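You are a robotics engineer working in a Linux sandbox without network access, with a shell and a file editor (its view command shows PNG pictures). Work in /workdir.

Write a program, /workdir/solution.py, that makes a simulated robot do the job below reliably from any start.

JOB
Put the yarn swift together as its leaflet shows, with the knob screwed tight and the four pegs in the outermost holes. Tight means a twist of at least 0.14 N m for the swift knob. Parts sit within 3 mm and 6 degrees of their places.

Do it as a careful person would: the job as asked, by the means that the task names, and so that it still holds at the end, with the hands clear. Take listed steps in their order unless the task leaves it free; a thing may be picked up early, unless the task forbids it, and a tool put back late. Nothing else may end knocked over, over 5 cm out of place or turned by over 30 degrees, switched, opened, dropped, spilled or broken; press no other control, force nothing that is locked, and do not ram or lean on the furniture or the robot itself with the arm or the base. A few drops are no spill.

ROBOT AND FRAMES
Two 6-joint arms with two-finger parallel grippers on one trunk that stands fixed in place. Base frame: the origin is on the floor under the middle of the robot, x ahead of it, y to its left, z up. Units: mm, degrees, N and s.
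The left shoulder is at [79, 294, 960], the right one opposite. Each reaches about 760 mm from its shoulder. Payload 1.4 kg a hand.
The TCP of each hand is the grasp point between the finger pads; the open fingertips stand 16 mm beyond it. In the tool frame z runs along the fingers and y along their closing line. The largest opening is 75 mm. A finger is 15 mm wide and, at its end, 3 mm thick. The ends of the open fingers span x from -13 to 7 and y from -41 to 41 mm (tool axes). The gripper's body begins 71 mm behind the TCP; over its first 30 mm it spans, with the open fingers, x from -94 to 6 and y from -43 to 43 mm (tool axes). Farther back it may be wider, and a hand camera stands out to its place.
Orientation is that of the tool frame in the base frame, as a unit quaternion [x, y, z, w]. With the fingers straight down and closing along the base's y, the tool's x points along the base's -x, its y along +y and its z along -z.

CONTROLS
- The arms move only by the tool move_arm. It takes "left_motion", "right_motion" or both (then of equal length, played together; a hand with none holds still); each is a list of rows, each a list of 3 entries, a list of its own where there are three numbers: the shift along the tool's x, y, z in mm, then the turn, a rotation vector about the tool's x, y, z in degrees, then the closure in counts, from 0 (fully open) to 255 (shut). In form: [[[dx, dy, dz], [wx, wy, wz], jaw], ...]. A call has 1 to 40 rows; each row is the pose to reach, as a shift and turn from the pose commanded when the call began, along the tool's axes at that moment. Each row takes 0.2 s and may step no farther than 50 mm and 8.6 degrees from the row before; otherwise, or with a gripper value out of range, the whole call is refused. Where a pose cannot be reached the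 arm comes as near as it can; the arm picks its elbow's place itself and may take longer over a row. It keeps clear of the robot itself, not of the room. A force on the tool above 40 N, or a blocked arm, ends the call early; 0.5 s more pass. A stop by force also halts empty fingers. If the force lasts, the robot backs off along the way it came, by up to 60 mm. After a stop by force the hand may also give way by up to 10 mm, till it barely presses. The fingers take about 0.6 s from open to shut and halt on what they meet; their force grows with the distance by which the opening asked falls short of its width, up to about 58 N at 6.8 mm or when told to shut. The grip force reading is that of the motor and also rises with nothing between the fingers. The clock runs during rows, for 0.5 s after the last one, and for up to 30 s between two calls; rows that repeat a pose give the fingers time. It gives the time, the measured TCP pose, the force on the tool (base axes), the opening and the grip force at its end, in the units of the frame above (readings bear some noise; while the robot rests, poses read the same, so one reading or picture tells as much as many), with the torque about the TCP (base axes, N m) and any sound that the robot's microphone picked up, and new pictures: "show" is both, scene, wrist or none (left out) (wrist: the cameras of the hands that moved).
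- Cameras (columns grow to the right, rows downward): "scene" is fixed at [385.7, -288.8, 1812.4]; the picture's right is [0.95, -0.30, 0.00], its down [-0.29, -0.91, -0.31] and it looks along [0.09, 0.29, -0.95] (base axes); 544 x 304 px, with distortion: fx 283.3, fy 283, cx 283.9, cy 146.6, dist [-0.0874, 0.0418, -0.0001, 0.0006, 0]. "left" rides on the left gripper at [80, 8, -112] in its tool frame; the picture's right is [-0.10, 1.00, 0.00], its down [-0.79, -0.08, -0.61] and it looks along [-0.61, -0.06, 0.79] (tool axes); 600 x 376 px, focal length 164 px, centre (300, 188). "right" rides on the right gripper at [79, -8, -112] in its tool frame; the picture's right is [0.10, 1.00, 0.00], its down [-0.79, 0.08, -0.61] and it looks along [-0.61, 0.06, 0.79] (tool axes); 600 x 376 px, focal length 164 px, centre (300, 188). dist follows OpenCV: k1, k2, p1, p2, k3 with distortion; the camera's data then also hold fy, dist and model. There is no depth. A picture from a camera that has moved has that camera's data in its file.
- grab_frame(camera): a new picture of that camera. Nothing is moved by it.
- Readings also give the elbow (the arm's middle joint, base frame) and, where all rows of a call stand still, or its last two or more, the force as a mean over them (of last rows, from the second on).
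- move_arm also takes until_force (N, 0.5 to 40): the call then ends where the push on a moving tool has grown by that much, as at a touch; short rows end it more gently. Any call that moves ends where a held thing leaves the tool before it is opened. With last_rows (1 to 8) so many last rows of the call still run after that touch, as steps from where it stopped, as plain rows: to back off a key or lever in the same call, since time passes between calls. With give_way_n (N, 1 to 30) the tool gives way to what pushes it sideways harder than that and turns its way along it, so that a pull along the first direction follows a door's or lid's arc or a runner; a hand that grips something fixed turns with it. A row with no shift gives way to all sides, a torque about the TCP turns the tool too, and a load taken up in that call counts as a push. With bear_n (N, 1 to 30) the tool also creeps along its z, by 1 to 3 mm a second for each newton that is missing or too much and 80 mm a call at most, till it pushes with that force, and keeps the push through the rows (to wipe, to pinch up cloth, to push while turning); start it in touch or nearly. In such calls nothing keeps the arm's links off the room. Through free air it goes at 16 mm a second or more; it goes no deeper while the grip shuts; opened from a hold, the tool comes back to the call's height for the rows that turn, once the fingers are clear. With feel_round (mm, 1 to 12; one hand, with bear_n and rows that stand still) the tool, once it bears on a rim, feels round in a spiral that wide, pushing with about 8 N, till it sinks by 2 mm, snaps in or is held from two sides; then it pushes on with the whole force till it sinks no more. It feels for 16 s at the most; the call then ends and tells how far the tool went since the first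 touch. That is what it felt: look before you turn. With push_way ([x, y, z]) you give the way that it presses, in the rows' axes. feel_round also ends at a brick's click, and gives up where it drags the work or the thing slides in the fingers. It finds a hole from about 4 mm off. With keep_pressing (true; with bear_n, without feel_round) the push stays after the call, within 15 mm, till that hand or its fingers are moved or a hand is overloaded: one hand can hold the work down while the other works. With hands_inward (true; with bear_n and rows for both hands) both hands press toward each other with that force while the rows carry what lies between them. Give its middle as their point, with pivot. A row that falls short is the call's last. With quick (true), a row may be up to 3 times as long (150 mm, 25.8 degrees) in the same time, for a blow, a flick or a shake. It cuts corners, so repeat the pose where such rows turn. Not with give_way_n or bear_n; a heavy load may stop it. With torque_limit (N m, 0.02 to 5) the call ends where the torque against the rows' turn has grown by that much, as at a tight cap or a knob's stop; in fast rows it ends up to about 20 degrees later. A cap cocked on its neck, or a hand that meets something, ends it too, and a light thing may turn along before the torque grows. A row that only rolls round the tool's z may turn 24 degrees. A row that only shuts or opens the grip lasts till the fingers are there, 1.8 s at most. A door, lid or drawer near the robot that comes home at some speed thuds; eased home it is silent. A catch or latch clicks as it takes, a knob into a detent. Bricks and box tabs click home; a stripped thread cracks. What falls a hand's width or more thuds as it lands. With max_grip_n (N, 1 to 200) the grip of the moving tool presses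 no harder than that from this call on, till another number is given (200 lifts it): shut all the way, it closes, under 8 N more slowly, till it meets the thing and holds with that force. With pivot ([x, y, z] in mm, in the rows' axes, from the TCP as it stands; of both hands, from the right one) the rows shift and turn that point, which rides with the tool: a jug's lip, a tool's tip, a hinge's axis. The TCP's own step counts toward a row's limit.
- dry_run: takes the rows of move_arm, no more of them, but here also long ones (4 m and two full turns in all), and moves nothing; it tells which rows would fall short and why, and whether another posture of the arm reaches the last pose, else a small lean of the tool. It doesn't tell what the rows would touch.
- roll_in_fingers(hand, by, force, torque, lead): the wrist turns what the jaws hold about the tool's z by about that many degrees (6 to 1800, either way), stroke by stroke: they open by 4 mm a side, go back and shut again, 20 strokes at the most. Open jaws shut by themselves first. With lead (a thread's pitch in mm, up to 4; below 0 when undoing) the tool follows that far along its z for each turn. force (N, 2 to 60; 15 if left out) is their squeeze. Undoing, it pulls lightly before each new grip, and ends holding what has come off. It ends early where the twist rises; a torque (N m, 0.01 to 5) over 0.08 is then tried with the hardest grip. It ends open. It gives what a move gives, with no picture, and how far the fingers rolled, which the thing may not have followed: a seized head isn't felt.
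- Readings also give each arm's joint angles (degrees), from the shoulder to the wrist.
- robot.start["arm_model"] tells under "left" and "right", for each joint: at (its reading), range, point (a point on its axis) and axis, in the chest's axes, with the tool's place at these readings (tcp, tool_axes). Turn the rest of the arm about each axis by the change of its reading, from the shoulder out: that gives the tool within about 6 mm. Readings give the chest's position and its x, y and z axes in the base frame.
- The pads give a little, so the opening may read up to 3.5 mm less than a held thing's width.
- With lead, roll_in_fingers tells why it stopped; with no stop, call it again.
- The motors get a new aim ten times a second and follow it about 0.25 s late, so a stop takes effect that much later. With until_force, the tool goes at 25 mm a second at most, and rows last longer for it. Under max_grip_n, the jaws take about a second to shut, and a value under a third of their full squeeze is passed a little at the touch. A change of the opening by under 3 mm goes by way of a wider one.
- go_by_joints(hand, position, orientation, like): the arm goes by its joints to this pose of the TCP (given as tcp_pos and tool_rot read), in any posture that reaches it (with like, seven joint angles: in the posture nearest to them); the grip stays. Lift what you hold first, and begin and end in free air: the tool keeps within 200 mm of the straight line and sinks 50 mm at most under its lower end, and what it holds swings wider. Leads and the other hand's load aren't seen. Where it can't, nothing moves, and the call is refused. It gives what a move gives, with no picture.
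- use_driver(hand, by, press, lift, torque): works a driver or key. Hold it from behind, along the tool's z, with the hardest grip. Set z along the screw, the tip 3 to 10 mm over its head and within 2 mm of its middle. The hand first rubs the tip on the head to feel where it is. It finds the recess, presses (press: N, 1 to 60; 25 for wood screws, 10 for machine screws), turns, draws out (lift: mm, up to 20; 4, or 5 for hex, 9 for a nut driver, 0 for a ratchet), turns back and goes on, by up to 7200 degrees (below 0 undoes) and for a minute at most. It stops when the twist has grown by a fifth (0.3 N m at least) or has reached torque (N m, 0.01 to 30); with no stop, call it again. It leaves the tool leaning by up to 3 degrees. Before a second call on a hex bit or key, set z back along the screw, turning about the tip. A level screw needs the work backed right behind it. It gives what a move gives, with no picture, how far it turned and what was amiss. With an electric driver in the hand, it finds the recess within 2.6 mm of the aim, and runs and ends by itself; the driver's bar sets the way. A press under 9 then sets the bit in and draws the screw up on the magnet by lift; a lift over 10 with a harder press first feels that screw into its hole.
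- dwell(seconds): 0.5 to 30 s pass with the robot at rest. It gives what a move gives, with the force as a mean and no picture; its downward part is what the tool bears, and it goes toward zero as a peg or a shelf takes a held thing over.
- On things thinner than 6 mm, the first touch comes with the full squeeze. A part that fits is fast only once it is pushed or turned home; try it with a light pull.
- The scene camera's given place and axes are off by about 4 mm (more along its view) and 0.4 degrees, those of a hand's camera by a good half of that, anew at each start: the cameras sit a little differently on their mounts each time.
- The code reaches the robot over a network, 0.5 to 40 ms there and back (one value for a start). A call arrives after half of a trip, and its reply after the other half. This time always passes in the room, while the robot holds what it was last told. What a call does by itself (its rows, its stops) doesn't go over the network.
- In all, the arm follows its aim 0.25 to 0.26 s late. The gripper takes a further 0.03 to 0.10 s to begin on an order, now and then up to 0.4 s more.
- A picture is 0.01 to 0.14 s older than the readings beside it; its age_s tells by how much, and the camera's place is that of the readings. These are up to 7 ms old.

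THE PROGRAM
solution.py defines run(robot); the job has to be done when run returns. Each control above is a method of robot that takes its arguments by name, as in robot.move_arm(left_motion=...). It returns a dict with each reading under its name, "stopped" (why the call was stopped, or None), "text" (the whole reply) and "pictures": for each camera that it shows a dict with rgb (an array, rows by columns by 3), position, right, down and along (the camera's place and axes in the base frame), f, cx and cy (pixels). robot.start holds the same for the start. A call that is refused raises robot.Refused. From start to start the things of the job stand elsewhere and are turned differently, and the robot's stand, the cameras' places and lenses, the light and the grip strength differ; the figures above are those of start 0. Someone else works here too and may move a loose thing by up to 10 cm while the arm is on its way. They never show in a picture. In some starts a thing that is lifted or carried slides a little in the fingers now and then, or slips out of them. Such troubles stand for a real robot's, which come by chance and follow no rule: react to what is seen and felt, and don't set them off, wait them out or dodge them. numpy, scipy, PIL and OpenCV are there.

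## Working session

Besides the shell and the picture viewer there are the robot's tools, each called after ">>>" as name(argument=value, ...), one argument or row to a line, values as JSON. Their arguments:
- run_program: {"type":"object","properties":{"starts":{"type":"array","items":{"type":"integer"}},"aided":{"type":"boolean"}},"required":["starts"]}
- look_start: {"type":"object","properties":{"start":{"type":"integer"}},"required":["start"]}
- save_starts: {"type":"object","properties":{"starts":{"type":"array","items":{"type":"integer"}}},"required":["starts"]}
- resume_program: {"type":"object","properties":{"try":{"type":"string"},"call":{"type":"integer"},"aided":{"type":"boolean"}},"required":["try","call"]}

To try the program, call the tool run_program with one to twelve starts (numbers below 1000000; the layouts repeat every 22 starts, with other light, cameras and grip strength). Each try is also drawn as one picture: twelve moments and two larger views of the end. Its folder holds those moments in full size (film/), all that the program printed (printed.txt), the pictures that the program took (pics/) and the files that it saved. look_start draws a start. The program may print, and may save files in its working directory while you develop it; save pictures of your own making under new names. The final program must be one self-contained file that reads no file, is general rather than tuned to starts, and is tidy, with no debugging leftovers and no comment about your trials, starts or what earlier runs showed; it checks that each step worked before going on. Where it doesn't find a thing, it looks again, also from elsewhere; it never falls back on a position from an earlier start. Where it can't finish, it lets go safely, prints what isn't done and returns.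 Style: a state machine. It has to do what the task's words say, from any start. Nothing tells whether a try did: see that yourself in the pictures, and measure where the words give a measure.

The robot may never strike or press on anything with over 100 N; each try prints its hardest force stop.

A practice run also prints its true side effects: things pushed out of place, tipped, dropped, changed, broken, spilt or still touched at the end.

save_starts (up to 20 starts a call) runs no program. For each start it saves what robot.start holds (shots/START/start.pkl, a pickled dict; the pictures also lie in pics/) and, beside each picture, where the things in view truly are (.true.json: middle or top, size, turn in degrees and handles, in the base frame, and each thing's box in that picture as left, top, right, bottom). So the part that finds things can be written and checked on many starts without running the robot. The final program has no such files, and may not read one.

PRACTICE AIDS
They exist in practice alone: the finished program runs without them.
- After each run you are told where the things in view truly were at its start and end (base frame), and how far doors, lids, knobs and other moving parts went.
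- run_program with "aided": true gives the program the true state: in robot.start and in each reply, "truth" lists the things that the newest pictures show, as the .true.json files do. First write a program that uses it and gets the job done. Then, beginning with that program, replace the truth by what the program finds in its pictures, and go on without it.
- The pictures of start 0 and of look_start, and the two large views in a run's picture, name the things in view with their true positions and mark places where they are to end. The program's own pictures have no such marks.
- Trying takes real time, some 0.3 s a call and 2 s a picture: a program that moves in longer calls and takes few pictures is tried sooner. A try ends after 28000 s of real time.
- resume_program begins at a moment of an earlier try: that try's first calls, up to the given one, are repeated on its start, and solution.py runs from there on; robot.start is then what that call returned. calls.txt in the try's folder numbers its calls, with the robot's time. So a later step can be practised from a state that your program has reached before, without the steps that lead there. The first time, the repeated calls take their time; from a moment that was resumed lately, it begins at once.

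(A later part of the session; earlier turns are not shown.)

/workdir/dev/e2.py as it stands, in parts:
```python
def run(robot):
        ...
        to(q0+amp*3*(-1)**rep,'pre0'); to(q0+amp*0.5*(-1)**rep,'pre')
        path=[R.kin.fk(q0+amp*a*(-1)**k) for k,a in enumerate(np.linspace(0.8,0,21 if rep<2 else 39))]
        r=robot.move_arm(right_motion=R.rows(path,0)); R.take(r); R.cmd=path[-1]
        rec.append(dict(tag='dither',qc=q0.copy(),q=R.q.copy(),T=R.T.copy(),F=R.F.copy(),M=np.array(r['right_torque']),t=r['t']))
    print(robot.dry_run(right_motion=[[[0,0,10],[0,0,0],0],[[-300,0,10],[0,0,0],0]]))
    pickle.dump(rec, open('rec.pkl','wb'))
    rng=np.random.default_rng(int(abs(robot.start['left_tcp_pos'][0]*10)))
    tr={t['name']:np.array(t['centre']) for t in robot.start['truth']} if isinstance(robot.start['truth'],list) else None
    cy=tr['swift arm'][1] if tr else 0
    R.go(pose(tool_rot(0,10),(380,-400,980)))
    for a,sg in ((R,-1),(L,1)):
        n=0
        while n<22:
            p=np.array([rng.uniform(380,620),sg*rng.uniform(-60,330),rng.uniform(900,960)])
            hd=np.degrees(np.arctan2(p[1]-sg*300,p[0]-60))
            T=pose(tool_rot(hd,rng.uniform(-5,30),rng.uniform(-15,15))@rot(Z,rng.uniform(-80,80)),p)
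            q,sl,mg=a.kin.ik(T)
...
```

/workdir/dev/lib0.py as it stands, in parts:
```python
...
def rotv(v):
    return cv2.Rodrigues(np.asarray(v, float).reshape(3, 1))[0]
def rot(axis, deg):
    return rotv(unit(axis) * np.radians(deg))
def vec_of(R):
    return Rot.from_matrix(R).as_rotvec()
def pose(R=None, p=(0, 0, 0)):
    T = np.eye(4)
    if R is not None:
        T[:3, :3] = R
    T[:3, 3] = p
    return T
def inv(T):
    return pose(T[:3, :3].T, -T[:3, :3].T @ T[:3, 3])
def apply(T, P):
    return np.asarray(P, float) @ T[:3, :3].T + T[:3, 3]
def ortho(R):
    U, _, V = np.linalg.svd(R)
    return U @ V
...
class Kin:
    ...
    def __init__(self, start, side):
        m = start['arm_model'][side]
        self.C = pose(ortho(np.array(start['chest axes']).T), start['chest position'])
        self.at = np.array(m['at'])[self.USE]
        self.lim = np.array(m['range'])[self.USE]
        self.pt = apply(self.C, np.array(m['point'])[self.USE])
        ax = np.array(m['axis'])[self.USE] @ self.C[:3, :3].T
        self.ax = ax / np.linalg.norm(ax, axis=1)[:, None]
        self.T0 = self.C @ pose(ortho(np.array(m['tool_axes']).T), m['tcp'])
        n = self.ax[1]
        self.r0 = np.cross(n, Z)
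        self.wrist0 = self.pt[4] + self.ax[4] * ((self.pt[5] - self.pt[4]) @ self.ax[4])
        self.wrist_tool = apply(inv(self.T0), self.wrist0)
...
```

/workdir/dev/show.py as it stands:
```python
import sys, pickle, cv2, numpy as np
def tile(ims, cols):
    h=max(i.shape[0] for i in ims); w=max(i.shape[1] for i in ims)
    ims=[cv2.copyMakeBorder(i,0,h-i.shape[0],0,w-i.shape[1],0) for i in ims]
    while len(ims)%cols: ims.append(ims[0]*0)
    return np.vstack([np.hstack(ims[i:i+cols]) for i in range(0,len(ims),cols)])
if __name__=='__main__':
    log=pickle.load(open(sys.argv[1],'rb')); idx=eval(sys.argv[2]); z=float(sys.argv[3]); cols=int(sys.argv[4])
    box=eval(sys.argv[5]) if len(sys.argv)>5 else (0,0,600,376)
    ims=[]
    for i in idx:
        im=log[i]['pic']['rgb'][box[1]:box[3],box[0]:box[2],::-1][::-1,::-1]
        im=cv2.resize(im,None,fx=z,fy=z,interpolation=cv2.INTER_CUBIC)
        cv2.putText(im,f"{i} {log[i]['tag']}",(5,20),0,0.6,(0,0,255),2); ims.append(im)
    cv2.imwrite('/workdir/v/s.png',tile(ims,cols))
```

View /workdir/v/s.png

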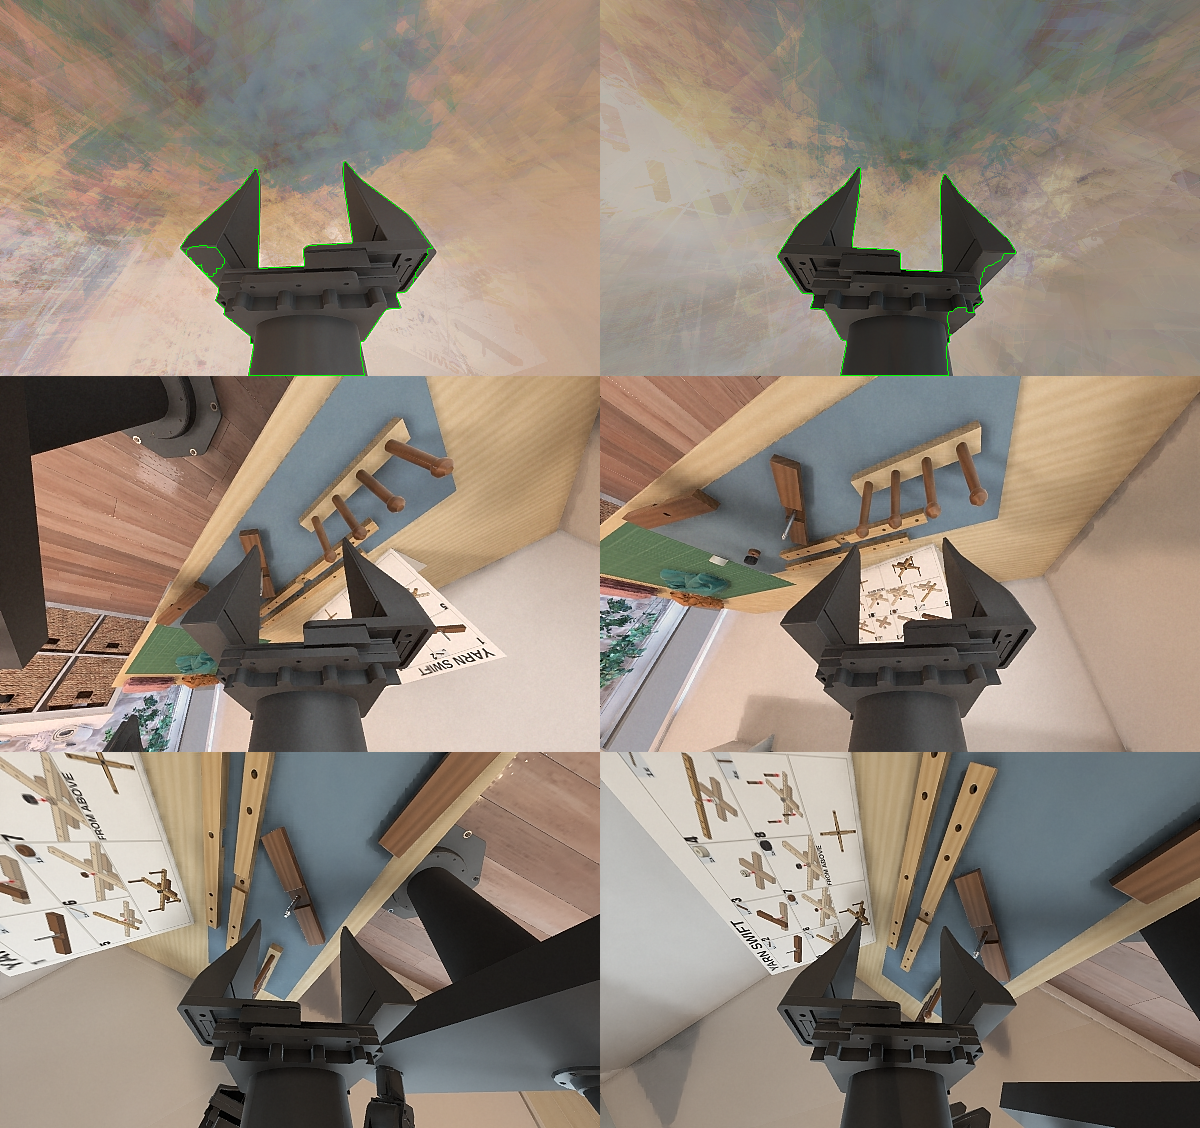

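View /workdir/v/s1.png

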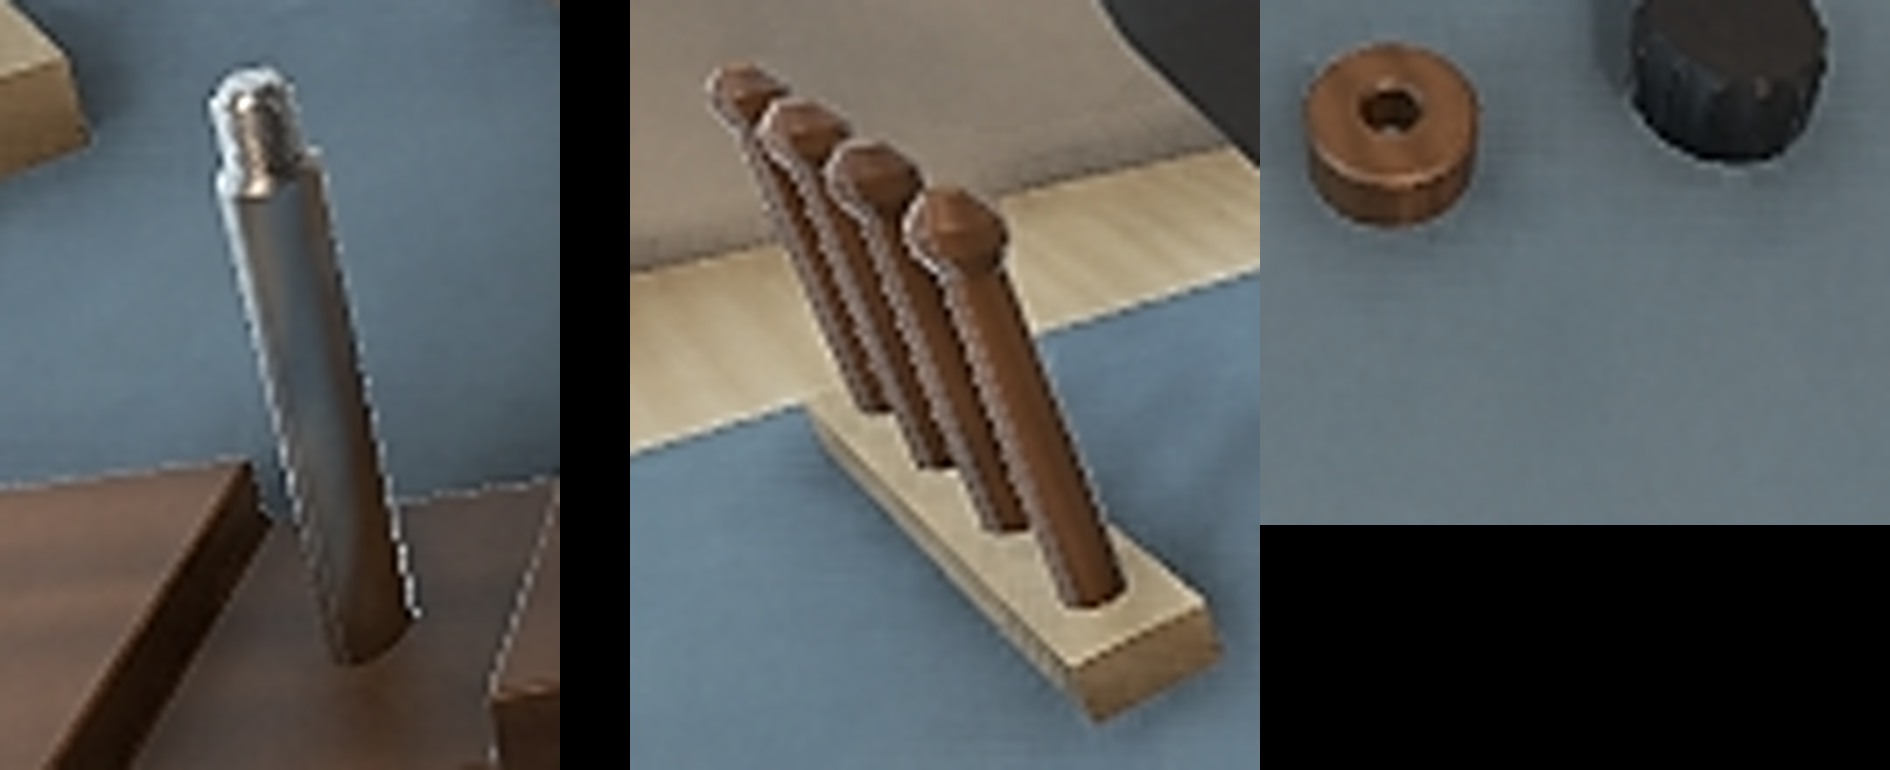

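```bash
cd /workdir; cat > dev/vis0.py <<'E'
exec(open('/workdir/dev/lib0.py').read())
from scipy.spatial import cKDTree
UNKNOWN, BLUE, TABLE, PALE, PINE, WALNUT, WHITE, BLACK, STEEL, HOLE = range(10)
COLOURS = np.array([[128,128,128],[105,128,142],[190,168,125],[180,142,90],[190,168,120],[125,85,62],[215,212,200],[50,50,52],[128,128,128],[60,40,22]], float)
SIDE_SHADE = 0.75
MIX = np.array([[1/3,1/3,1/3],[1,0,-1],[-.5,1,-.5]]).T

class Shape:
    def __init__(self):
        self.boxes, self.rounds, self.holes = [], [], []
        self.parts = []
    def line(self, a, b, n):
        a, b = np.array(a, float), np.array(b, float)
        s = (np.arange(n)[:, None] + .5) / n
        self.parts.append((a + s * (b - a), np.tile((b - a) / n, (n, 1))))
    def ring(self, x, y, z, r, n=28):
        a = np.arange(n) * 2 * np.pi / n
        self.parts.append((np.c_[x + r * np.cos(a), y + r * np.sin(a), np.full(n, z)],
                           np.c_[-np.sin(a), np.cos(a), np.zeros(n)] * 2 * np.pi * r / n))
    def prism(self, outline, half, step=4.):
        for (x0, z0), (x1, z1) in zip(outline, outline[1:] + outline[:1]):
            n = max(3, int(np.hypot(x1 - x0, z1 - z0) / step + .3))
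            for y in (-half, half):
                self.line((x0, y, z0), (x1, y, z1), n)
            self.line((x0, -half, z0), (x0, half, z0), int(2 * half / step + .3))
    def hole(self, x, z, r):
        self.holes.append((x, z, r)); self.ring(x, 0, z, r, 14)
    def round(self, r, z0, z1, material, rims=(1, 1)):
        self.rounds.append((r, z0, z1, material))
        for z, on in zip((z0, z1), rims):
            if on: self.ring(0, 0, z, r)
    def samples(self, eye):
        parts = list(self.parts)
        for r, z0, z1, _ in self.rounds:
            d = max(np.hypot(*eye[:2]), r + 1e-3)
            n = max(3, int((z1 - z0) / 3 + .3))
            for sign in (-1, 1):
                a = np.arctan2(eye[1], eye[0]) + sign * np.arccos(r / d)
                z = z0 + (np.arange(n) + .5) / n * (z1 - z0)
                parts.append((np.c_[np.full(n, r * np.cos(a)), np.full(n, r * np.sin(a)), z], np.tile(Z * (z1 - z0) / n, (n, 1))))
        return (np.vstack([p for p, _ in parts]), np.vstack([t for _, t in parts]),
                np.concatenate([np.full(len(p), i) for i, (p, _) in enumerate(parts)]))
    def cast(self, o, D):
        best = np.full(len(D), np.inf); mat = np.zeros(len(D), int); top = np.zeros(len(D), bool)
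        with np.errstate(all='ignore'):
            I = 1 / D
            for lo, hi, m in self.boxes:
                a, b = (np.array(lo) - o) * I, (np.array(hi) - o) * I
                near = np.minimum(a, b); t = near.max(1)
                hit = (t < np.maximum(a, b).min(1)) & (t > 0) & (t < best)
                best[hit], mat[hit], top[hit] = t[hit], m, (near[:, 2] == t)[hit]
            A, B = D[:, 0] ** 2 + D[:, 1] ** 2, D[:, :2] @ o[:2]
            for r, z0, z1, m in self.rounds:
                root = np.sqrt(B * B - A * (o[:2] @ o[:2] - r * r))
                a, b = (z0 - o[2]) * I[:, 2], (z1 - o[2]) * I[:, 2]
                cap = np.minimum(a, b); t = np.maximum((-B - root) / A, cap)
                hit = (t < np.minimum((root - B) / A, np.maximum(a, b))) & (t > 0) & (t < best)
                best[hit], mat[hit], top[hit] = t[hit], m, (cap == t)[hit]
            P = o + D * best[:, None]
            for x, z, r in self.holes:
                mat[top & (abs(P[:, 2] - z) < .1) & (np.hypot(P[:, 0] - x, P[:, 1]) < r)] = HOLE
        return best, mat, top

def bar(length, width, height, gap, notch_up, material):
    s = Shape(); l, w, g, h = length / 2, width / 2, gap / 2, height
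    f = (lambda z: z) if notch_up else (lambda z: h - z)
    s.prism([(x, f(z)) for x, z in [(-l, 0), (l, 0), (l, h), (g, h), (g, h / 2), (-g, h / 2), (-g, h), (-l, h)]], w)
    s.boxes += [((-l, -w, 0), (-g, w, h), material), ((g, -w, 0), (l, w, h), material)]
    z = (0, h / 2) if notch_up else (h / 2, h)
    s.boxes.append(((-g - 1, -w, z[0]), (g + 1, w, z[1]), material))
    return s
GEO = dict(bl=220, bw=36, bh=20, bg=36.6, br=5, bs=72, tr=4, tz=82, fh=5.5, al=440, aw=30, ah=18, ag=30.6, ac=5.5, h1=200, h2=165, h3=130, hr=5,
           sr=17, sh=22, shr=5.5, wr=14, wh=12, whr=5.5, kr=15.5, kh=20, pr=7, pz=110, rl=100, rw=18, rh=20, Bl=400, Bw=150, rx=-255, ry=-50)
def shapes(g):
    S = {}
    s = S['base'] = bar(g['bl'], g['bw'], g['bh'], g['bg'], True, WALNUT)
    s.round(g['br'], 10, g['bs'], STEEL, (0, 0)); s.round(g['tr'], g['bs'], g['tz'], STEEL, (0, 0))
    s = S['foot'] = bar(g['bl'], g['bw'], g['bh'], g['bg'], False, WALNUT); s.hole(0, g['bh'], g['fh'])
    for name, up in (('lower', True), ('upper', False)):
        s = S[name] = bar(g['al'], g['aw'], g['ah'], g['ag'], up, PALE)
        s.hole(0, g['ah'] / 2 if up else g['ah'], g['ac'])
        for k in ('h1', 'h2', 'h3'):
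            s.hole(g[k], g['ah'], g['hr']); s.hole(-g[k], g['ah'], g['hr'])
    for name, k, m in (('spacer', 's', WHITE), ('washer', 'w', WALNUT), ('knob', 'k', BLACK)):
        s = S[name] = Shape(); s.round(g[k + 'r'], 0, g[k + 'h'], m)
        if k != 'k': s.hole(0, g[k + 'h'], g[k + 'hr'])
    s = S['peg'] = Shape(); s.round(g['pr'], 16, g['pz'], WALNUT, (1, 0))
    s = S['rack'] = Shape(); l, w, h = g['rl'], g['rw'], g['rh']
    s.prism([(-l, 0), (l, 0), (l, h), (-l, h)], w); s.boxes.append(((-l, -w, 0), (l, w, h), PINE))
    s = S['board'] = Shape(); l, w = g['Bl'], g['Bw']
    c = [(-l, -w, 0), (l, -w, 0), (l, w, 0), (-l, w, 0)]
    for a, b, n in zip(c, c[1:] + c[:1], (130, 50, 130, 50)): s.line(a, b, n)
    s.boxes += [((-l, -w, -.2), (l, w, 0), BLUE), ((-l, -w, -9), (l, w, -.2), TABLE)]
    return S

class Node:
    def __init__(self, name, T, parent=None, shape=None, sigma=(0,) * 6):
        self.name, self.T, self.parent, self.shape, self.sigma = name, T, parent, shape, np.array(sigma, float)
    def world(self):
        return self.T if self.parent is None else self.parent.world() @ self.T
    def chain(self):
        return [self] + (self.parent.chain() if self.parent else [])

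def twist(x):
    return pose(rotv(np.radians(x[3:])), x[:3])
def cam_pose(p):
    return pose(ortho(np.array([p['right'], p['down'], p['along']]).T), p['position'])
def pick(img, uv):
    uv = uv.astype(np.float32)
    return cv2.remap(img, uv[..., 0], uv[..., 1], cv2.INTER_CUBIC, borderMode=cv2.BORDER_REPLICATE)

class View:
    def __init__(self, pic, node, hidden=None):
        self.node, self.f, self.c = node, pic['f'], np.array([pic['cx'] - .5, pic['cy'] - .5])
        self.rgb = pic['rgb'].astype(np.float32)
        self.soft = cv2.GaussianBlur(self.rgb, (0, 0), .7)
        self.hidden = np.zeros(self.rgb.shape[:2], np.uint8) if hidden is None else hidden.copy()
        self.hidden[:3] = self.hidden[-3:] = self.hidden[:, :3] = self.hidden[:, -3:] = 1
    def project(self, P):
        C = apply(inv(self.node.world()), P)
        return C[..., :2] / np.maximum(C[..., 2:], 1.) * self.f + self.c, C
    def rays(self, uv):
        D = np.c_[(uv - self.c) / self.f, np.ones(len(uv))] @ self.node.world()[:3, :3].T
        return D / np.linalg.norm(D, axis=1)[:, None]
    def free(self, uv):
        h, w = self.hidden.shape
        return self.hidden[np.clip(uv[..., 1] + .5, 0, h - 1).astype(int), np.clip(uv[..., 0] + .5, 0, w - 1).astype(int)] == 0
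    def cast(self, things, uv):
        eye, D = self.node.world()[:3, 3], self.rays(uv)
        best = np.full(len(D), np.inf); mat = np.zeros(len(D), int); top = np.ones(len(D), bool)
        for th in things:
            W = th.world()
            t, m, u = th.shape.cast(apply(inv(W), eye), D @ W[:3, :3])
            hit = t < best
            best[hit], mat[hit], top[hit] = t[hit], m[hit], u[hit]
        return best, mat, top
    def edges(self, things):
        eye = self.node.world()[:3, 3]; cols = []
        for i, th in enumerate(things):
            W = th.world()
            P, T, G = th.shape.samples(apply(inv(W), eye))
            cols.append((P, apply(W, P), T @ W[:3, :3].T, G + 1000 * i, np.full(len(P), i), np.arange(len(P))))
        P, Q, T, G, owner, idx = (np.concatenate(c) for c in zip(*cols))
        uv, C = self.project(Q)
        d = self.project(Q + T * .01)[0] - uv
        span = np.linalg.norm(d, axis=1) * 100 + 1e-9
        n = np.c_[-d[:, 1], d[:, 0]] * 100 / span[:, None]
        k = np.flatnonzero((C[:, 2] > 25) & self.free(uv))
        k = k[self.cast(things, uv[k])[0] > np.linalg.norm(Q[k] - eye, axis=1) - 1.]
        if len(k) == 0: return None
        _, mat, top = self.cast(things, np.vstack([uv[k] - .8 * n[k], uv[k] + .8 * n[k]]))
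        _, far, ftop = self.cast(things, np.vstack([uv[k] - 2.2 * n[k], uv[k] + 2.2 * n[k]]))
        mat, top, far, ftop = (a.reshape(2, -1) for a in (mat, top, far, ftop))
        colour = np.log(COLOURS[mat] * np.where(top | (mat == HOLE), 1, SIDE_SHADE)[..., None])
        expect = (colour[1] - colour[0]) @ MIX
        known = ~np.isin(mat, (UNKNOWN, STEEL)).any(0)
        clean = ((mat == far) & (top == ftop)).all(0)
        same = mat[0] == mat[1]
        weight = np.minimum(span[k], 4.) / 4 * np.where(clean, 1, .25) * np.where(same, .25, 1) * ~(same & (top[0] == top[1]))
        e = dict(P=P[k], Q=Q[k], uv=uv[k], n=n[k], owner=owner[k], idx=idx[k], G=G[k], expect=expect * known[:, None], weight=weight, mat=mat.T, top=top.T)
        return {a: b[weight > 0] for a, b in e.items()}
    def measure(self, e, reach):
        "the edges across each sample: offsets and scores, best three"
        s = np.arange(-reach - 2, reach + 2.01, .5)
        along = e['n'][:, None, ::-1] * (-1, 1)
        uv = e['uv'][:, None] + s[None, :, None] * e['n'][:, None]
        prof = (pick(self.soft, uv - along) + pick(self.soft, uv) + pick(self.soft, uv + along)) / 3
        g = np.linalg.norm(prof[:, 2:] - prof[:, :-2], axis=2)
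        a, b, c = g[:, 2:-4], g[:, 3:-3], g[:, 4:-2]
        log = np.log(np.maximum(prof, 0) + 6)
        d = (log[:, 8:] - log[:, :-8]) @ MIX
        size = np.linalg.norm(d, axis=2) + 1e-6
        want = np.linalg.norm(e['expect'], axis=1)[:, None]
        cos = np.einsum('nsk,nk->ns', d, e['expect']) / size / np.maximum(want, 1e-6)
        score = np.where(want > 0, np.clip((cos - .3) / .5, 0, 1) * np.minimum(size / np.maximum(.6 * want, .15), 1), .6 * np.minimum(size / .3, 1))
        score = score * ((b >= a) & (b > c)) * np.clip((b - 2) / 6, 0, 1) * self.free(uv[:, 4:-4])
        score = score * np.sqrt(b / (cv2.dilate(b, np.ones((1, 11))) + 1e-6))
        off = s[4:-4] + .25 * (a - c) / np.minimum(a - 2 * b + c, -1e-6)
        top = np.argsort(-score, axis=1)[:, :3]
        return np.take_along_axis(off, top, 1).clip(-reach - 1, reach + 1), np.take_along_axis(score, top, 1)
    def search(self, e, points, blur):
        "agreement with the picture of each set of moved sample points"
        log = cv2.GaussianBlur(np.log(self.rgb + 6) @ MIX.astype(np.float32), (0, 0), blur)
        grad = np.concatenate([cv2.Sobel(log, -1, 1, 0), cv2.Sobel(log, -1, 0, 1)], axis=2) * (blur * 2.5 / 8)
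        grad[self.hidden > 0] = 0
        want = np.linalg.norm(e['expect'], axis=1)[:, None]
        probe = np.hstack([e['expect'] * e['n'][:, :1], e['expect'] * e['n'][:, 1:]]) / np.maximum(want * np.maximum(want, .3), 1e-6)
        uv = self.project(points)[0] + .5
        h, w = self.hidden.shape
        r = np.einsum('knc,nc->kn', grad[uv[..., 1].clip(0, h - 1).astype(int), uv[..., 0].clip(0, w - 1).astype(int)], probe)
        return np.tanh(1.5 * r) @ e['weight'] / e['weight'].sum()

def fit(views, things, reaches=(6, 3, 2)):
    nodes = {n for x in things + [v.node for v in views] for n in x.chain() if n.sigma.any()}
    nodes = sorted(nodes, key=lambda n: n.name)
    start = [n.T.copy() for n in nodes]
    sigma = np.concatenate([n.sigma for n in nodes]); x = np.zeros(len(sigma))
    for reach in reaches:
        Js, offs, scores, es = [], [], [], []
        for v in views:
            e = v.edges(things)
            if e is None: continue
            off, score = v.measure(e, reach)
            C = v.project(e['Q'])[1]
            g = np.c_[e['n'], -(e['n'] * C[:, :2]).sum(1) / C[:, 2]] * (v.f / C[:, 2:]) @ v.node.world()[:3, :3].T
            J = np.zeros((len(g), len(sigma)))
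            for i, n in enumerate(nodes):
                sign = np.array([n in th.chain() for th in things], float)[e['owner']] - (n in v.node.chain())
                W = n.world()
                J[:, 6 * i:6 * i + 6] = np.c_[g @ W[:3, :3], np.radians(np.cross(e['Q'] - W[:3, 3], g) @ W[:3, :3])] * sign[:, None]
            Js.append(J * sigma); offs.append(off); scores.append(score); es.append(e)
        J, off, score = np.vstack(Js), np.vstack(offs), np.vstack(scores)
        weight = np.concatenate([e['weight'] for e in es])
        dx = np.zeros(len(x))
        for width in np.geomspace(reach * .8, max(.5, reach * .2), 7):
            r = off - (J @ dx)[:, None]
            w = score / (1 + (r / width) ** 2) ** 2
            j = w.argmax(1)[:, None]
            w, o = np.take_along_axis(w, j, 1)[:, 0], np.take_along_axis(off, j, 1)[:, 0]
            k = w * weight / max(width, .7) ** 2
            H = J.T @ (J * k[:, None]) + np.eye(len(x))
            dx = np.linalg.solve(H, J.T @ (k * o) - x)
        x += dx
        for i, n in enumerate(nodes):
            n.T = start[i] @ twist((x * sigma)[6 * i:6 * i + 6])
    spread = np.sqrt(np.diag(np.linalg.inv(H))) * sigma
    owner = np.concatenate([e['owner'] for e in es])
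    res = o - J @ dx
    good = np.where(abs(res) < 1, np.take_along_axis(score, j, 1)[:, 0] > .25, 0)
    out = dict(spread={n.name: spread[6 * i:6 * i + 6] for i, n in enumerate(nodes)}, es=es, res=res, off=o, w=w * weight, good=good,
               seen={t.name: weight[owner == i].sum() for i, t in enumerate(things)},
               match={t.name: (weight * good)[owner == i].sum() / (weight[owner == i].sum() + 1e-6) for i, t in enumerate(things)})
    return out

def draw(view, e, good=None, z=2):
    im = cv2.resize(view.rgb.astype(np.uint8)[:, :, ::-1], None, fx=z, fy=z, interpolation=cv2.INTER_CUBIC)
    for i, p in enumerate(e['uv']):
        c = (0, 255, 0) if good is None or good[i] else (0, 0, 255)
        cv2.circle(im, tuple(np.round(((p + .5) * z - .5) * 16).astype(int)), 10, c, -1, cv2.LINE_AA, 4)
    return im
E
cat > dev/t4.py <<'E'
exec(open('/workdir/dev/vis0.py').read())
import json, sys
from show import tile
np.set_printoptions(linewidth=200,suppress=True,precision=2)
def scene_from_truth(s, S, g=GEO):
    T={}
    for c in ('scene','left','right'):
        for t in json.load(open(f'/workdir/shots/{s}/pics/000_{c}.true.json'))['things']: T[(t['name'],tuple(t['centre']))]=t
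    th=[]
    lo=[t for t in T.values() if t['name']=='swift arm' and t['tilt']==0][0]
    c=np.array(lo['centre'])+[-65,-30,-9]
    B=Node('board',pose(rot(Z,-90),c),None,S['board']); th.append(B)
    fl=(1,1,0,0,0,.5)
    th.append(Node('rack',pose(None,(g['rx'],g['ry'],0)),B,S['rack']))
    th.append(Node('base',pose(rot(Z,-45),c+[-50,0,0]),None,S['base'],fl))
    th.append(Node('lower',pose(rot(Z,-90),c+[65,30,0]),None,S['lower'],fl))
    th.append(Node('upper',pose(rot(Z,-90),c+[126,-30,0]),None,S['upper'],fl))
    for i in range(4): th.append(Node(f'peg{i}',pose(None,(-180-50*i,-50,4)),B,S['peg'],(.3,.3,0,1,1,0)))
    for t in T.values():
        n=t['name'].split()[-1]
        if n in('foot','spacer','washer','knob') and t['tilt']==0:
            th.append(Node(n,pose(rot(Z,t['yaw']),(*t['centre'][:2],t['foot_top_z'][0])),None,S[n],(1,1,0,0,0,.5*(n=='foot'))))
    return th
def locate(l, th):
    hand=Node('hand',l['T'].copy(),None,None,(6,6,6,3,3,3))
    cam=Node('cam',inv(l['T'])@cam_pose(l['pic']),hand)
    m=np.load(f"/workdir/dev/mask_{l['side']}.npy")
    m=cv2.morphologyEx(m,cv2.MORPH_CLOSE,np.ones((25,25)))
    v=View(l['pic'],cam,m)
    for span,step,blur in ((7.5,1.5,3.),(1.5,.5,1.5)):
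        e=v.edges(th); k=np.flatnonzero(e['weight']*np.linalg.norm(e['expect'],axis=1)>.1); k=k[::max(1,len(k)//300)]
        e={a:b[k] for a,b in e.items()}
        a=np.arange(-span,span+.01,step); C=np.stack(np.meshgrid(a,a,a),-1).reshape(-1,3)
        Rs=Rot.from_rotvec(np.radians(C)).as_matrix()
        L=apply(inv(hand.T),e['Q'])
        sc=v.search(e,apply(hand.T,L@Rs),blur)
        hand.T=hand.T@pose(Rs[sc.argmax()])
    out=fit([v],th,(8,5,3,2))
    return v,hand,out
if __name__=='__main__':
    S=shapes(GEO); R={}
    for s in (0,1):
        log=pickle.load(open(f'runs/006_start{s}/log.pkl','rb')); ims=[]
        for i,l in enumerate(log):
            th=scene_from_truth(s,S); t=time.time()
            v,hand,out=locate(l,th)
            E=inv(l['T'])@hand.T
            R[s,i]=hand.T
            if i%3==0: print(s,i,l['side'],E[:3,3],np.degrees(vec_of(E[:3,:3])),out['spread']['hand'],f"{np.average(out['good'],weights=out['es'][0]['weight']):.2f} {time.time()-t:.2f}")
            if i in (10,33): ims.append(draw(v,out['es'][0],out['good'],3)[:700,200:1600])
        if s==0: cv2.imwrite('v/s.png',tile(ims,1))
    pickle.dump(R,open('dev/cams.pkl','wb'))
E
python3 dev/t4.py
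```

```text
0 0 left [0.72 2.13 1.96] [ 0.86  2.55 -2.17] [0.74 0.46 0.76 0.16 0.19 0.12] 0.83 0.25
0 3 left [ 3.79 -3.8   4.67] [ 2.51  0.45 -2.15] [0.64 0.53 0.58 0.12 0.16 0.09] 0.80 0.23
0 6 left [ 2.75 -1.33  6.73] [ 3.06 -0.25 -1.74] [0.4  0.43 0.47 0.12 0.09 0.06] 0.80 0.20
0 9 left [-9.24  5.29  1.71] [-0.79  2.13 -2.68] [0.64 0.73 0.44 0.08 0.14 0.07] 0.89 0.20
0 12 left [ 4.21 -3.59  1.39] [ 2.03 -0.83 -3.1 ] [0.51 0.34 0.81 0.14 0.15 0.1 ] 0.82 0.22
0 15 left [-3.47  0.1  -1.82] [ 0.9   2.32 -2.56] [0.51 0.52 0.33 0.1  0.16 0.09] 0.84 0.24
0 18 left [ 0.85 -1.69  5.77] [ 3.19  0.58 -1.88] [0.49 0.31 0.42 0.08 0.13 0.05] 0.83 0.24
0 21 left [1.96 0.37 0.61] [ 2.36  1.24 -2.53] [0.42 0.35 0.29 0.05 0.13 0.06] 0.81 0.26
0 24 right [ 5.18 -1.53 -2.26] [-3.48 -5.42  2.23] [1.03 0.92 0.72 0.17 0.26 0.13] 0.85 0.20
0 27 right [ -3.51  -3.77 -13.84] [ 4.91 -1.18  1.47] [0.73 1.1  1.12 0.26 0.14 0.14] 0.83 0.20
0 30 right [  2.71  -3.37 -11.92] [ 1.02 -5.68  3.16] [1.24 0.59 1.18 0.16 0.3  0.08] 0.86 0.19
0 33 right [ -3.77  -2.34 -14.39] [ 5.03 -1.27  3.32] [0.85 1.15 1.01 0.28 0.14 0.14] 0.88 0.20
0 36 right [ 1.6   9.41 -7.  ] [-0.42 -5.75  1.66] [0.67 0.68 0.45 0.1  0.17 0.08] 0.84 0.33
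0 39 right [-7.89 -3.55 -7.57] [-5.69  0.28  4.29] [1.75 1.53 1.08 0.4  0.43 0.23] 0.75 0.10
0 42 right [ -0.59  -3.5  -15.88] [ 5.25 -1.67  2.43] [0.85 1.27 0.97 0.23 0.15 0.08] 0.92 0.24
1 0 left [ 6.1  -3.56 -2.27] [ 1.56  2.63 -2.67] [1.1  1.49 2.26 0.33 0.49 0.24] 0.87 0.17
1 3 left [3.04 2.55 0.23] [-1.71  1.21 -3.58] [0.56 0.42 0.76 0.16 0.19 0.1 ] 0.67 0.18
1 6 left [-4.26  1.75  1.83] [-2.44 -1.26 -3.69] [0.65 0.54 0.8  0.16 0.16 0.12] 0.81 0.24
1 9 left [ 2.81 -2.56 -0.56] [-0.73  2.39 -3.93] [0.65 0.35 0.83 0.07 0.17 0.05] 0.84 0.27
1 12 left [ 3.87  0.35 -1.63] [ 0.81  3.39 -4.05] [0.37 0.33 0.53 0.09 0.11 0.05] 0.85 0.21
1 15 left [ 2.61 -1.2  -0.43] [-1.14  2.13 -2.92] [0.59 0.38 0.72 0.08 0.16 0.05] 0.87 0.22
1 18 left [ 5.27 -4.75 -4.28] [ 1.68  2.39 -3.7 ] [0.68 0.95 0.93 0.23 0.2  0.09] 0.89 0.21
1 21 left [ 4.65 -4.74 -1.91] [ 1.31  2.57 -3.59] [0.88 1.43 1.4  0.33 0.27 0.14] 0.79 0.21
1 24 right [16.25 -9.91 13.81] [-2.99  5.95 -0.6 ] [0.56 0.68 0.42 0.17 0.15 0.1 ] 0.81 0.19
1 27 right [14.44  5.25 13.37] [-6.68  1.25 -0.06] [0.86 0.9  0.53 0.22 0.16 0.08] 0.83 0.21
1 30 right [-8.28 -6.18  7.27] [5.23 3.81 0.08] [0.84 0.4  0.49 0.11 0.21 0.08] 0.80 0.27
1 33 right [-4.88 -9.07  6.19] [3.2  5.12 0.36] [0.53 0.63 0.28 0.06 0.12 0.07] 0.78 0.27
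1 36 right [5.34 2.4  7.53] [-5.68  1.1   1.18] [0.75 1.26 0.74 0.31 0.14 0.1 ] 0.74 0.26
1 39 right [-11.07 -15.57   9.16] [5.75 2.55 0.73] [0.48 0.7  0.67 0.1  0.14 0.06] 0.57 0.29
1 42 right [ 3.57 -4.6  12.04] [ 2.94  5.5  -1.55] [0.71 0.79 0.47 0.13 0.2  0.08] 0.71 0.21
```

View /workdir/v/s.png

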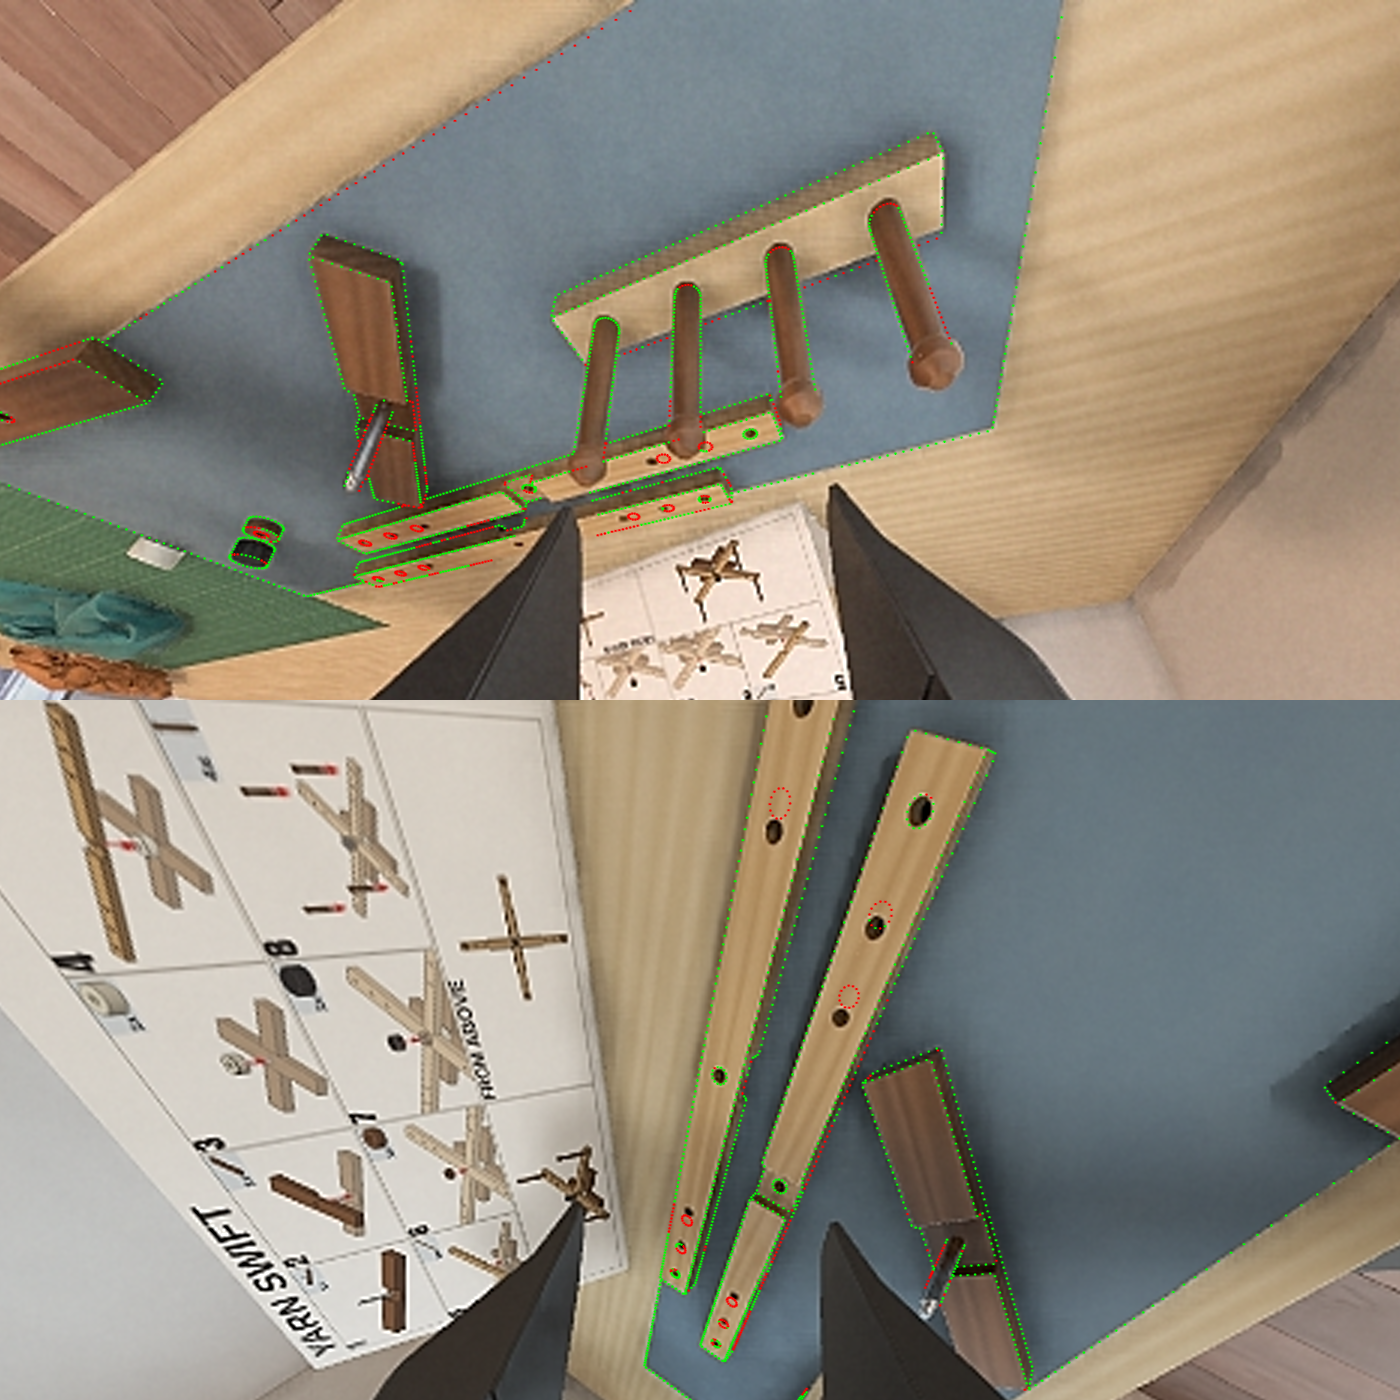

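```bash
cd /workdir; cat > dev/t5.py <<'E'
exec(open('/workdir/dev/t4.py').read().split("if __name__")[0])
g=dict(GEO); g.update(h2=160,h3=120,rw=16,br=4.5,tr=3.5)
keys=[k for k in g if k not in('rx','ry','pz','tz','bs')]
data=[]
for s,f in ((0,'runs/006_start0'),(1,'runs/006_start1'),(0,'runs/004_start0')):
    log=pickle.load(open(f+'/log.pkl','rb'))
    data+=[(s,l) for i,l in enumerate(log) if f!='runs/004_start0' or i>8]
cams={}
for it in range(2):
    S=shapes(g); Sd=[]
    for k in keys:
        h=dict(g); h[k]+=.01; Sd.append(shapes(h))
    A=np.eye(len(keys))*.05; b=np.zeros(len(keys)); rs=[]
    for j,(s,l) in enumerate(data):
        th=scene_from_truth(s,S,g)
        for t in th:
            if t.name in('base','lower','upper'): t.sigma*=0
        v,hand,out=locate(l,th); e=out['es'][0]
        if np.average(out['good'],weights=e['weight'])<.7: continue
        eye=v.node.world()[:3,3]; J=np.zeros((len(e['uv']),len(keys)))
        for i,t in enumerate(th):
            m=e['owner']==i
            if not m.any(): continue
            W=t.world(); o=apply(inv(W),eye); nm=t.name.rstrip('0123'); P0=S[nm].samples(o)[0]
            u0=v.project(apply(W,P0[e['idx'][m]]))[0]
            for a,D in enumerate(Sd):
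                P=D[nm].samples(o)[0]
                if P.shape==P0.shape and abs(P-P0).max()>0: J[m,a]=((v.project(apply(W,P[e['idx'][m]]))[0]-u0)*e['n'][m]).sum(1)/.01
        Jc=[]; T0=hand.T.copy(); u0=v.project(e['Q'])[0]
        for a in range(6):
            hand.T=T0@twist(np.eye(6)[a]*.01); Jc.append(((v.project(e['Q'])[0]-u0)*e['n']).sum(1)/.01)
        hand.T=T0; Jc=np.array(Jc).T; w=np.sqrt(out['w']); Jc*=w[:,None]; J*=w[:,None]; r=out['res']*w
        Q=np.linalg.qr(Jc)[0]; J-=Q@(Q.T@J); r-=Q@(Q.T@r)
        A+=J.T@J; b+=J.T@r; rs.append(np.sqrt((r**2).sum()/out['w'].sum()))
    d=np.linalg.solve(A,b); sd=np.sqrt(np.diag(np.linalg.inv(A)))*.3
    for k,x in zip(keys,d): g[k]+=x*1.3
    print(len(rs),np.mean(rs),' '.join(f'{k}={g[k]:.2f}({x:.2f})' for k,x in zip(keys,sd)))
E
python3 dev/t5.py
```

```text
91 0.22611366269224428 bl=219.83(0.04) bw=35.79(0.02) bh=19.23(0.03) bg=36.82(0.10) br=4.33(0.03) tr=3.36(0.06) fh=4.99(0.06) al=440.06(0.05) aw=29.73(0.02) ah=17.50(0.02) ag=30.67(0.11) ac=4.25(0.09) h1=200.24(0.07) h2=160.31(0.07) h3=120.21(0.08) hr=3.97(0.03) sr=17.37(0.05) sh=21.83(0.11) shr=4.85(0.21) wr=13.79(0.03) wh=11.05(0.08) whr=4.71(0.08) kr=15.32(0.03) kh=18.95(0.12) pr=6.95(0.01) rl=100.10(0.03) rw=16.11(0.01) rh=19.83(0.04) Bl=399.68(0.03) Bw=149.86(0.01)
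94 0.19780129246883776 bl=219.70(0.04) bw=35.69(0.02) bh=18.92(0.03) bg=37.00(0.10) br=4.19(0.03) tr=3.23(0.05) fh=4.70(0.04) al=439.98(0.05) aw=29.74(0.02) ah=17.33(0.02) ag=30.76(0.10) ac=4.12(0.05) h1=200.14(0.04) h2=160.20(0.04) h3=120.13(0.05) hr=3.85(0.02) sr=17.67(0.05) sh=21.56(0.09) shr=4.42(0.17) wr=13.69(0.02) wh=10.64(0.06) whr=4.35(0.05) kr=15.18(0.03) kh=17.80(0.11) pr=6.91(0.01) rl=100.13(0.03) rw=16.12(0.01) rh=19.74(0.04) Bl=399.53(0.03) Bw=149.74(0.01)
```

```bash
cd /workdir; python3 - <<'E'
s=open('dev/vis0.py').read()
a=s.index('def bar('); b=s.index('class Node')
s=s[:a]+'''def bar(length, width, height, gap, notch_up, material, b, bt, bb):
    s = Shape(); l, w, g, lo, hi, mid = length / 2 - b, width / 2 - b, gap / 2 + b, bb, height - bt, height / 2
    a, c = (lo, hi) if notch_up else (hi, lo)
    s.prism([(-l, a), (l, a), (l, c), (g, c), (g, mid), (-g, mid), (-g, c), (-l, c)], w)
    s.boxes += [((-l, -w, lo), (-g, w, hi), material), ((g, -w, lo), (l, w, hi), material)]
    s.boxes.append(((-g - 1, -w, min(a, mid)), (g + 1, w, max(a, mid)), material))
    return s
GEO = dict(b=.15, bt=.3, bb=.3, bg=36.6, br=4.1, bs=72, tr=3.1, tz=82, fh=4.5, ag=30.6, ac=4.2, hr=3.9,hz=0.02,
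           sr=17.5, st=.3, sb=.3, shr=4.5, wr=13.7, wt=.4, wb=.4, whr=4.4, kr=15.2, kt=.6,kb=.6, pr=6.95, pz=110, rl=100.1, rw=16.1, rh=19.8, Bl=399.8, Bw=149.8, Bz=0, rx=-255, ry=-50)
def shapes(g):
    S = {}; bv = g['b'], g['bt'], g['bb']
    s = S['base'] = bar(220, 36, 20, g['bg'], True, WALNUT, *bv)
    s.round(g['br'], 10, g['bs'], STEEL, (0, 0)); s.round(g['tr'], g['bs'], g['tz'], STEEL, (0, 0))
    s = S['foot'] = bar(220, 36, 20, g['bg'], False, WALNUT, *bv); s.hole(0, 20-g['bt'], g['fh'])
    for name, up in (('lower', True), ('upper', False)):
        s = S[name] = bar(440, 30, 18, g['ag'], up, PALE, *bv)
        s.hole(0, 9 if up else 18-g['bt'], g['ac'])
        for x in (120,160,200):
            s.hole(x, 18-g['bt'], g['hr']); s.hole(-x, 18-g['bt'], g['hr'])
    for name, k, m, h in (('spacer', 's', WHITE, 22), ('washer', 'w', WALNUT, 12), ('knob', 'k', BLACK, 20)):
        s = S[name] = Shape(); s.round(g[k + 'r'], g[k+'b'], h-g[k + 't'], m)
        if k != 'k': s.hole(0, h-g[k + 't'], g[k + 'hr'])
    s = S['peg'] = Shape(); s.round(g['pr'], 16, g['pz'], WALNUT, (1, 0))
    s = S['rack'] = Shape(); l, w, h = g['rl'], g['rw'], g['rh']
    s.prism([(-l, 0), (l, 0), (l, h), (-l, h)], w); s.boxes.append(((-l, -w, 0), (l, w, h), PINE))
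    s = S['board'] = Shape(); l, w, z = g['Bl'], g['Bw'], g['Bz']
    c = [(-l, -w, z), (l, -w, z), (l, w, z), (-l, w, z)]
    for a, b, n in zip(c, c[1:] + c[:1], (130, 50, 130, 50)): s.line(a, b, n)
    s.boxes += [((-l, -w, z-.2), (l, w, z), BLUE), ((-l, -w, -9), (l, w, z-.2), TABLE)]
    return S

'''+s[b:]
open('dev/vis0.py','w').write(s)
s=open('dev/t5.py').read()
s=s.replace("; g.update(h2=160,h3=120,rw=16,br=4.5,tr=3.5)","").replace("'tz','bs')","'tz','bs','hz','Bz')").replace('x*1.3','x*1.')
s+="pickle.dump(g,open('dev/geo.pkl','wb'))\n"
open('dev/t5.py','w').write(s)
E
python3 dev/t5.py
```

```text
94 0.19383409725203704 b=0.13(0.01) bt=0.15(0.02) bb=0.76(0.02) bg=36.80(0.09) br=4.04(0.03) tr=3.08(0.05) fh=4.47(0.03) ag=30.61(0.10) ac=4.11(0.05) hr=3.84(0.02) sr=17.83(0.05) st=0.11(0.09) sb=1.04(0.11) shr=4.27(0.14) wr=13.72(0.03) wt=0.46(0.06) wb=1.14(0.08) whr=4.30(0.05) kr=15.15(0.03) kt=1.10(0.09) kb=0.99(0.07) pr=6.91(0.01) rl=100.13(0.03) rw=16.09(0.01) rh=20.08(0.04) Bl=399.86(0.03) Bw=149.80(0.01)
94 0.1865458487194492 b=0.11(0.01) bt=0.08(0.02) bb=0.98(0.02) bg=36.91(0.09) br=3.99(0.02) tr=3.08(0.05) fh=4.46(0.03) ag=30.62(0.10) ac=4.06(0.04) hr=3.80(0.02) sr=18.01(0.04) st=0.04(0.09) sb=1.45(0.10) shr=4.07(0.12) wr=13.73(0.03) wt=0.49(0.06) wb=1.40(0.07) whr=4.25(0.04) kr=15.12(0.03) kt=1.46(0.07) kb=1.24(0.07) pr=6.87(0.01) rl=100.14(0.03) rw=16.07(0.01) rh=20.22(0.04) Bl=399.87(0.03) Bw=149.80(0.01)
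```

```bash
cd /workdir; sed -i "s/,'hz','Bz')/,'hz')/; s/g=dict(GEO)/g=pickle.load(open('dev\/geo.pkl','rb')); g['Bz']=.7/" dev/t5.py; python3 dev/t5.py
cat > dev/t6.py <<'E'
exec(open('/workdir/dev/t4.py').read().split("if __name__")[0])
g=pickle.load(open('dev/geo.pkl','rb')); S=shapes(g); R={}
for s in (0,1):
    log=pickle.load(open(f'runs/006_start{s}/log.pkl','rb'))
    for i,l in enumerate(log):
        th=scene_from_truth(s,S)
        for t in th:
            if t.name in('base','lower','upper'): t.sigma*=.2
        v,hand,out=locate(l,th)
        R[s,i]=dict(T=hand.T,read=l['T'],cmd=l['cmd'],side=l['side'],spread=out['spread']['hand'],q=np.average(out['good'],weights=out['es'][0]['weight']),mount=v.node.T)
pickle.dump(R,open('dev/cams.pkl','wb'))
print(R[0,0]['mount'],R[1,0]['mount'],R[0,30]['mount'],R[1,30]['mount'])
E
python3 dev/t6.py
```

```text
94 0.19285031014677492 b=0.11(0.01) bt=0.21(0.03) bb=0.92(0.03) bg=36.96(0.09) br=3.97(0.02) tr=3.07(0.05) fh=4.44(0.03) ag=30.60(0.10) ac=4.03(0.04) hr=3.78(0.02) sr=18.09(0.04) st=0.24(0.09) sb=1.48(0.10) shr=3.95(0.11) wr=13.75(0.03) wt=0.74(0.06) wb=1.29(0.07) whr=4.24(0.04) kr=15.11(0.03) kt=1.93(0.07) kb=1.12(0.07) pr=6.85(0.01) rl=100.20(0.03) rw=16.10(0.01) rh=20.16(0.04) Bl=400.05(0.03) Bw=149.81(0.01) Bz=0.05(0.04)
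94 0.18652693842107898 b=0.10(0.01) bt=0.30(0.03) bb=0.85(0.03) bg=37.00(0.09) br=3.94(0.02) tr=3.07(0.05) fh=4.43(0.03) ag=30.58(0.10) ac=4.02(0.04) hr=3.77(0.02) sr=18.14(0.04) st=0.35(0.08) sb=1.46(0.09) shr=3.90(0.10) wr=13.76(0.03) wt=0.88(0.06) wb=1.18(0.07) whr=4.23(0.04) kr=15.12(0.03) kt=2.24(0.07) kb=1.04(0.07) pr=6.83(0.01) rl=100.21(0.03) rw=16.10(0.01) rh=20.10(0.04) Bl=400.12(0.03) Bw=149.83(0.01) Bz=-0.34(0.03)
[[  -0.1    -0.79   -0.61   80.43]
 [   1.     -0.08   -0.06    7.89]
 [  -0.     -0.61    0.79 -111.81]
 [   0.      0.      0.      1.  ]] [[  -0.1    -0.79   -0.61   79.28]
 [   1.     -0.08   -0.06    8.4 ]
 [   0.     -0.61    0.79 -111.89]
 [   0.      0.      0.      1.  ]] [[   0.1    -0.79   -0.61   79.86]
 [   1.      0.08    0.06   -6.92]
 [   0.     -0.61    0.79 -111.51]
 [   0.      0.      0.      1.  ]] [[   0.1    -0.79   -0.61   79.4 ]
 [   1.      0.08    0.06   -8.04]
 [   0.     -0.61    0.79 -111.47]
 [   0.      0.      0.      1.  ]]
```

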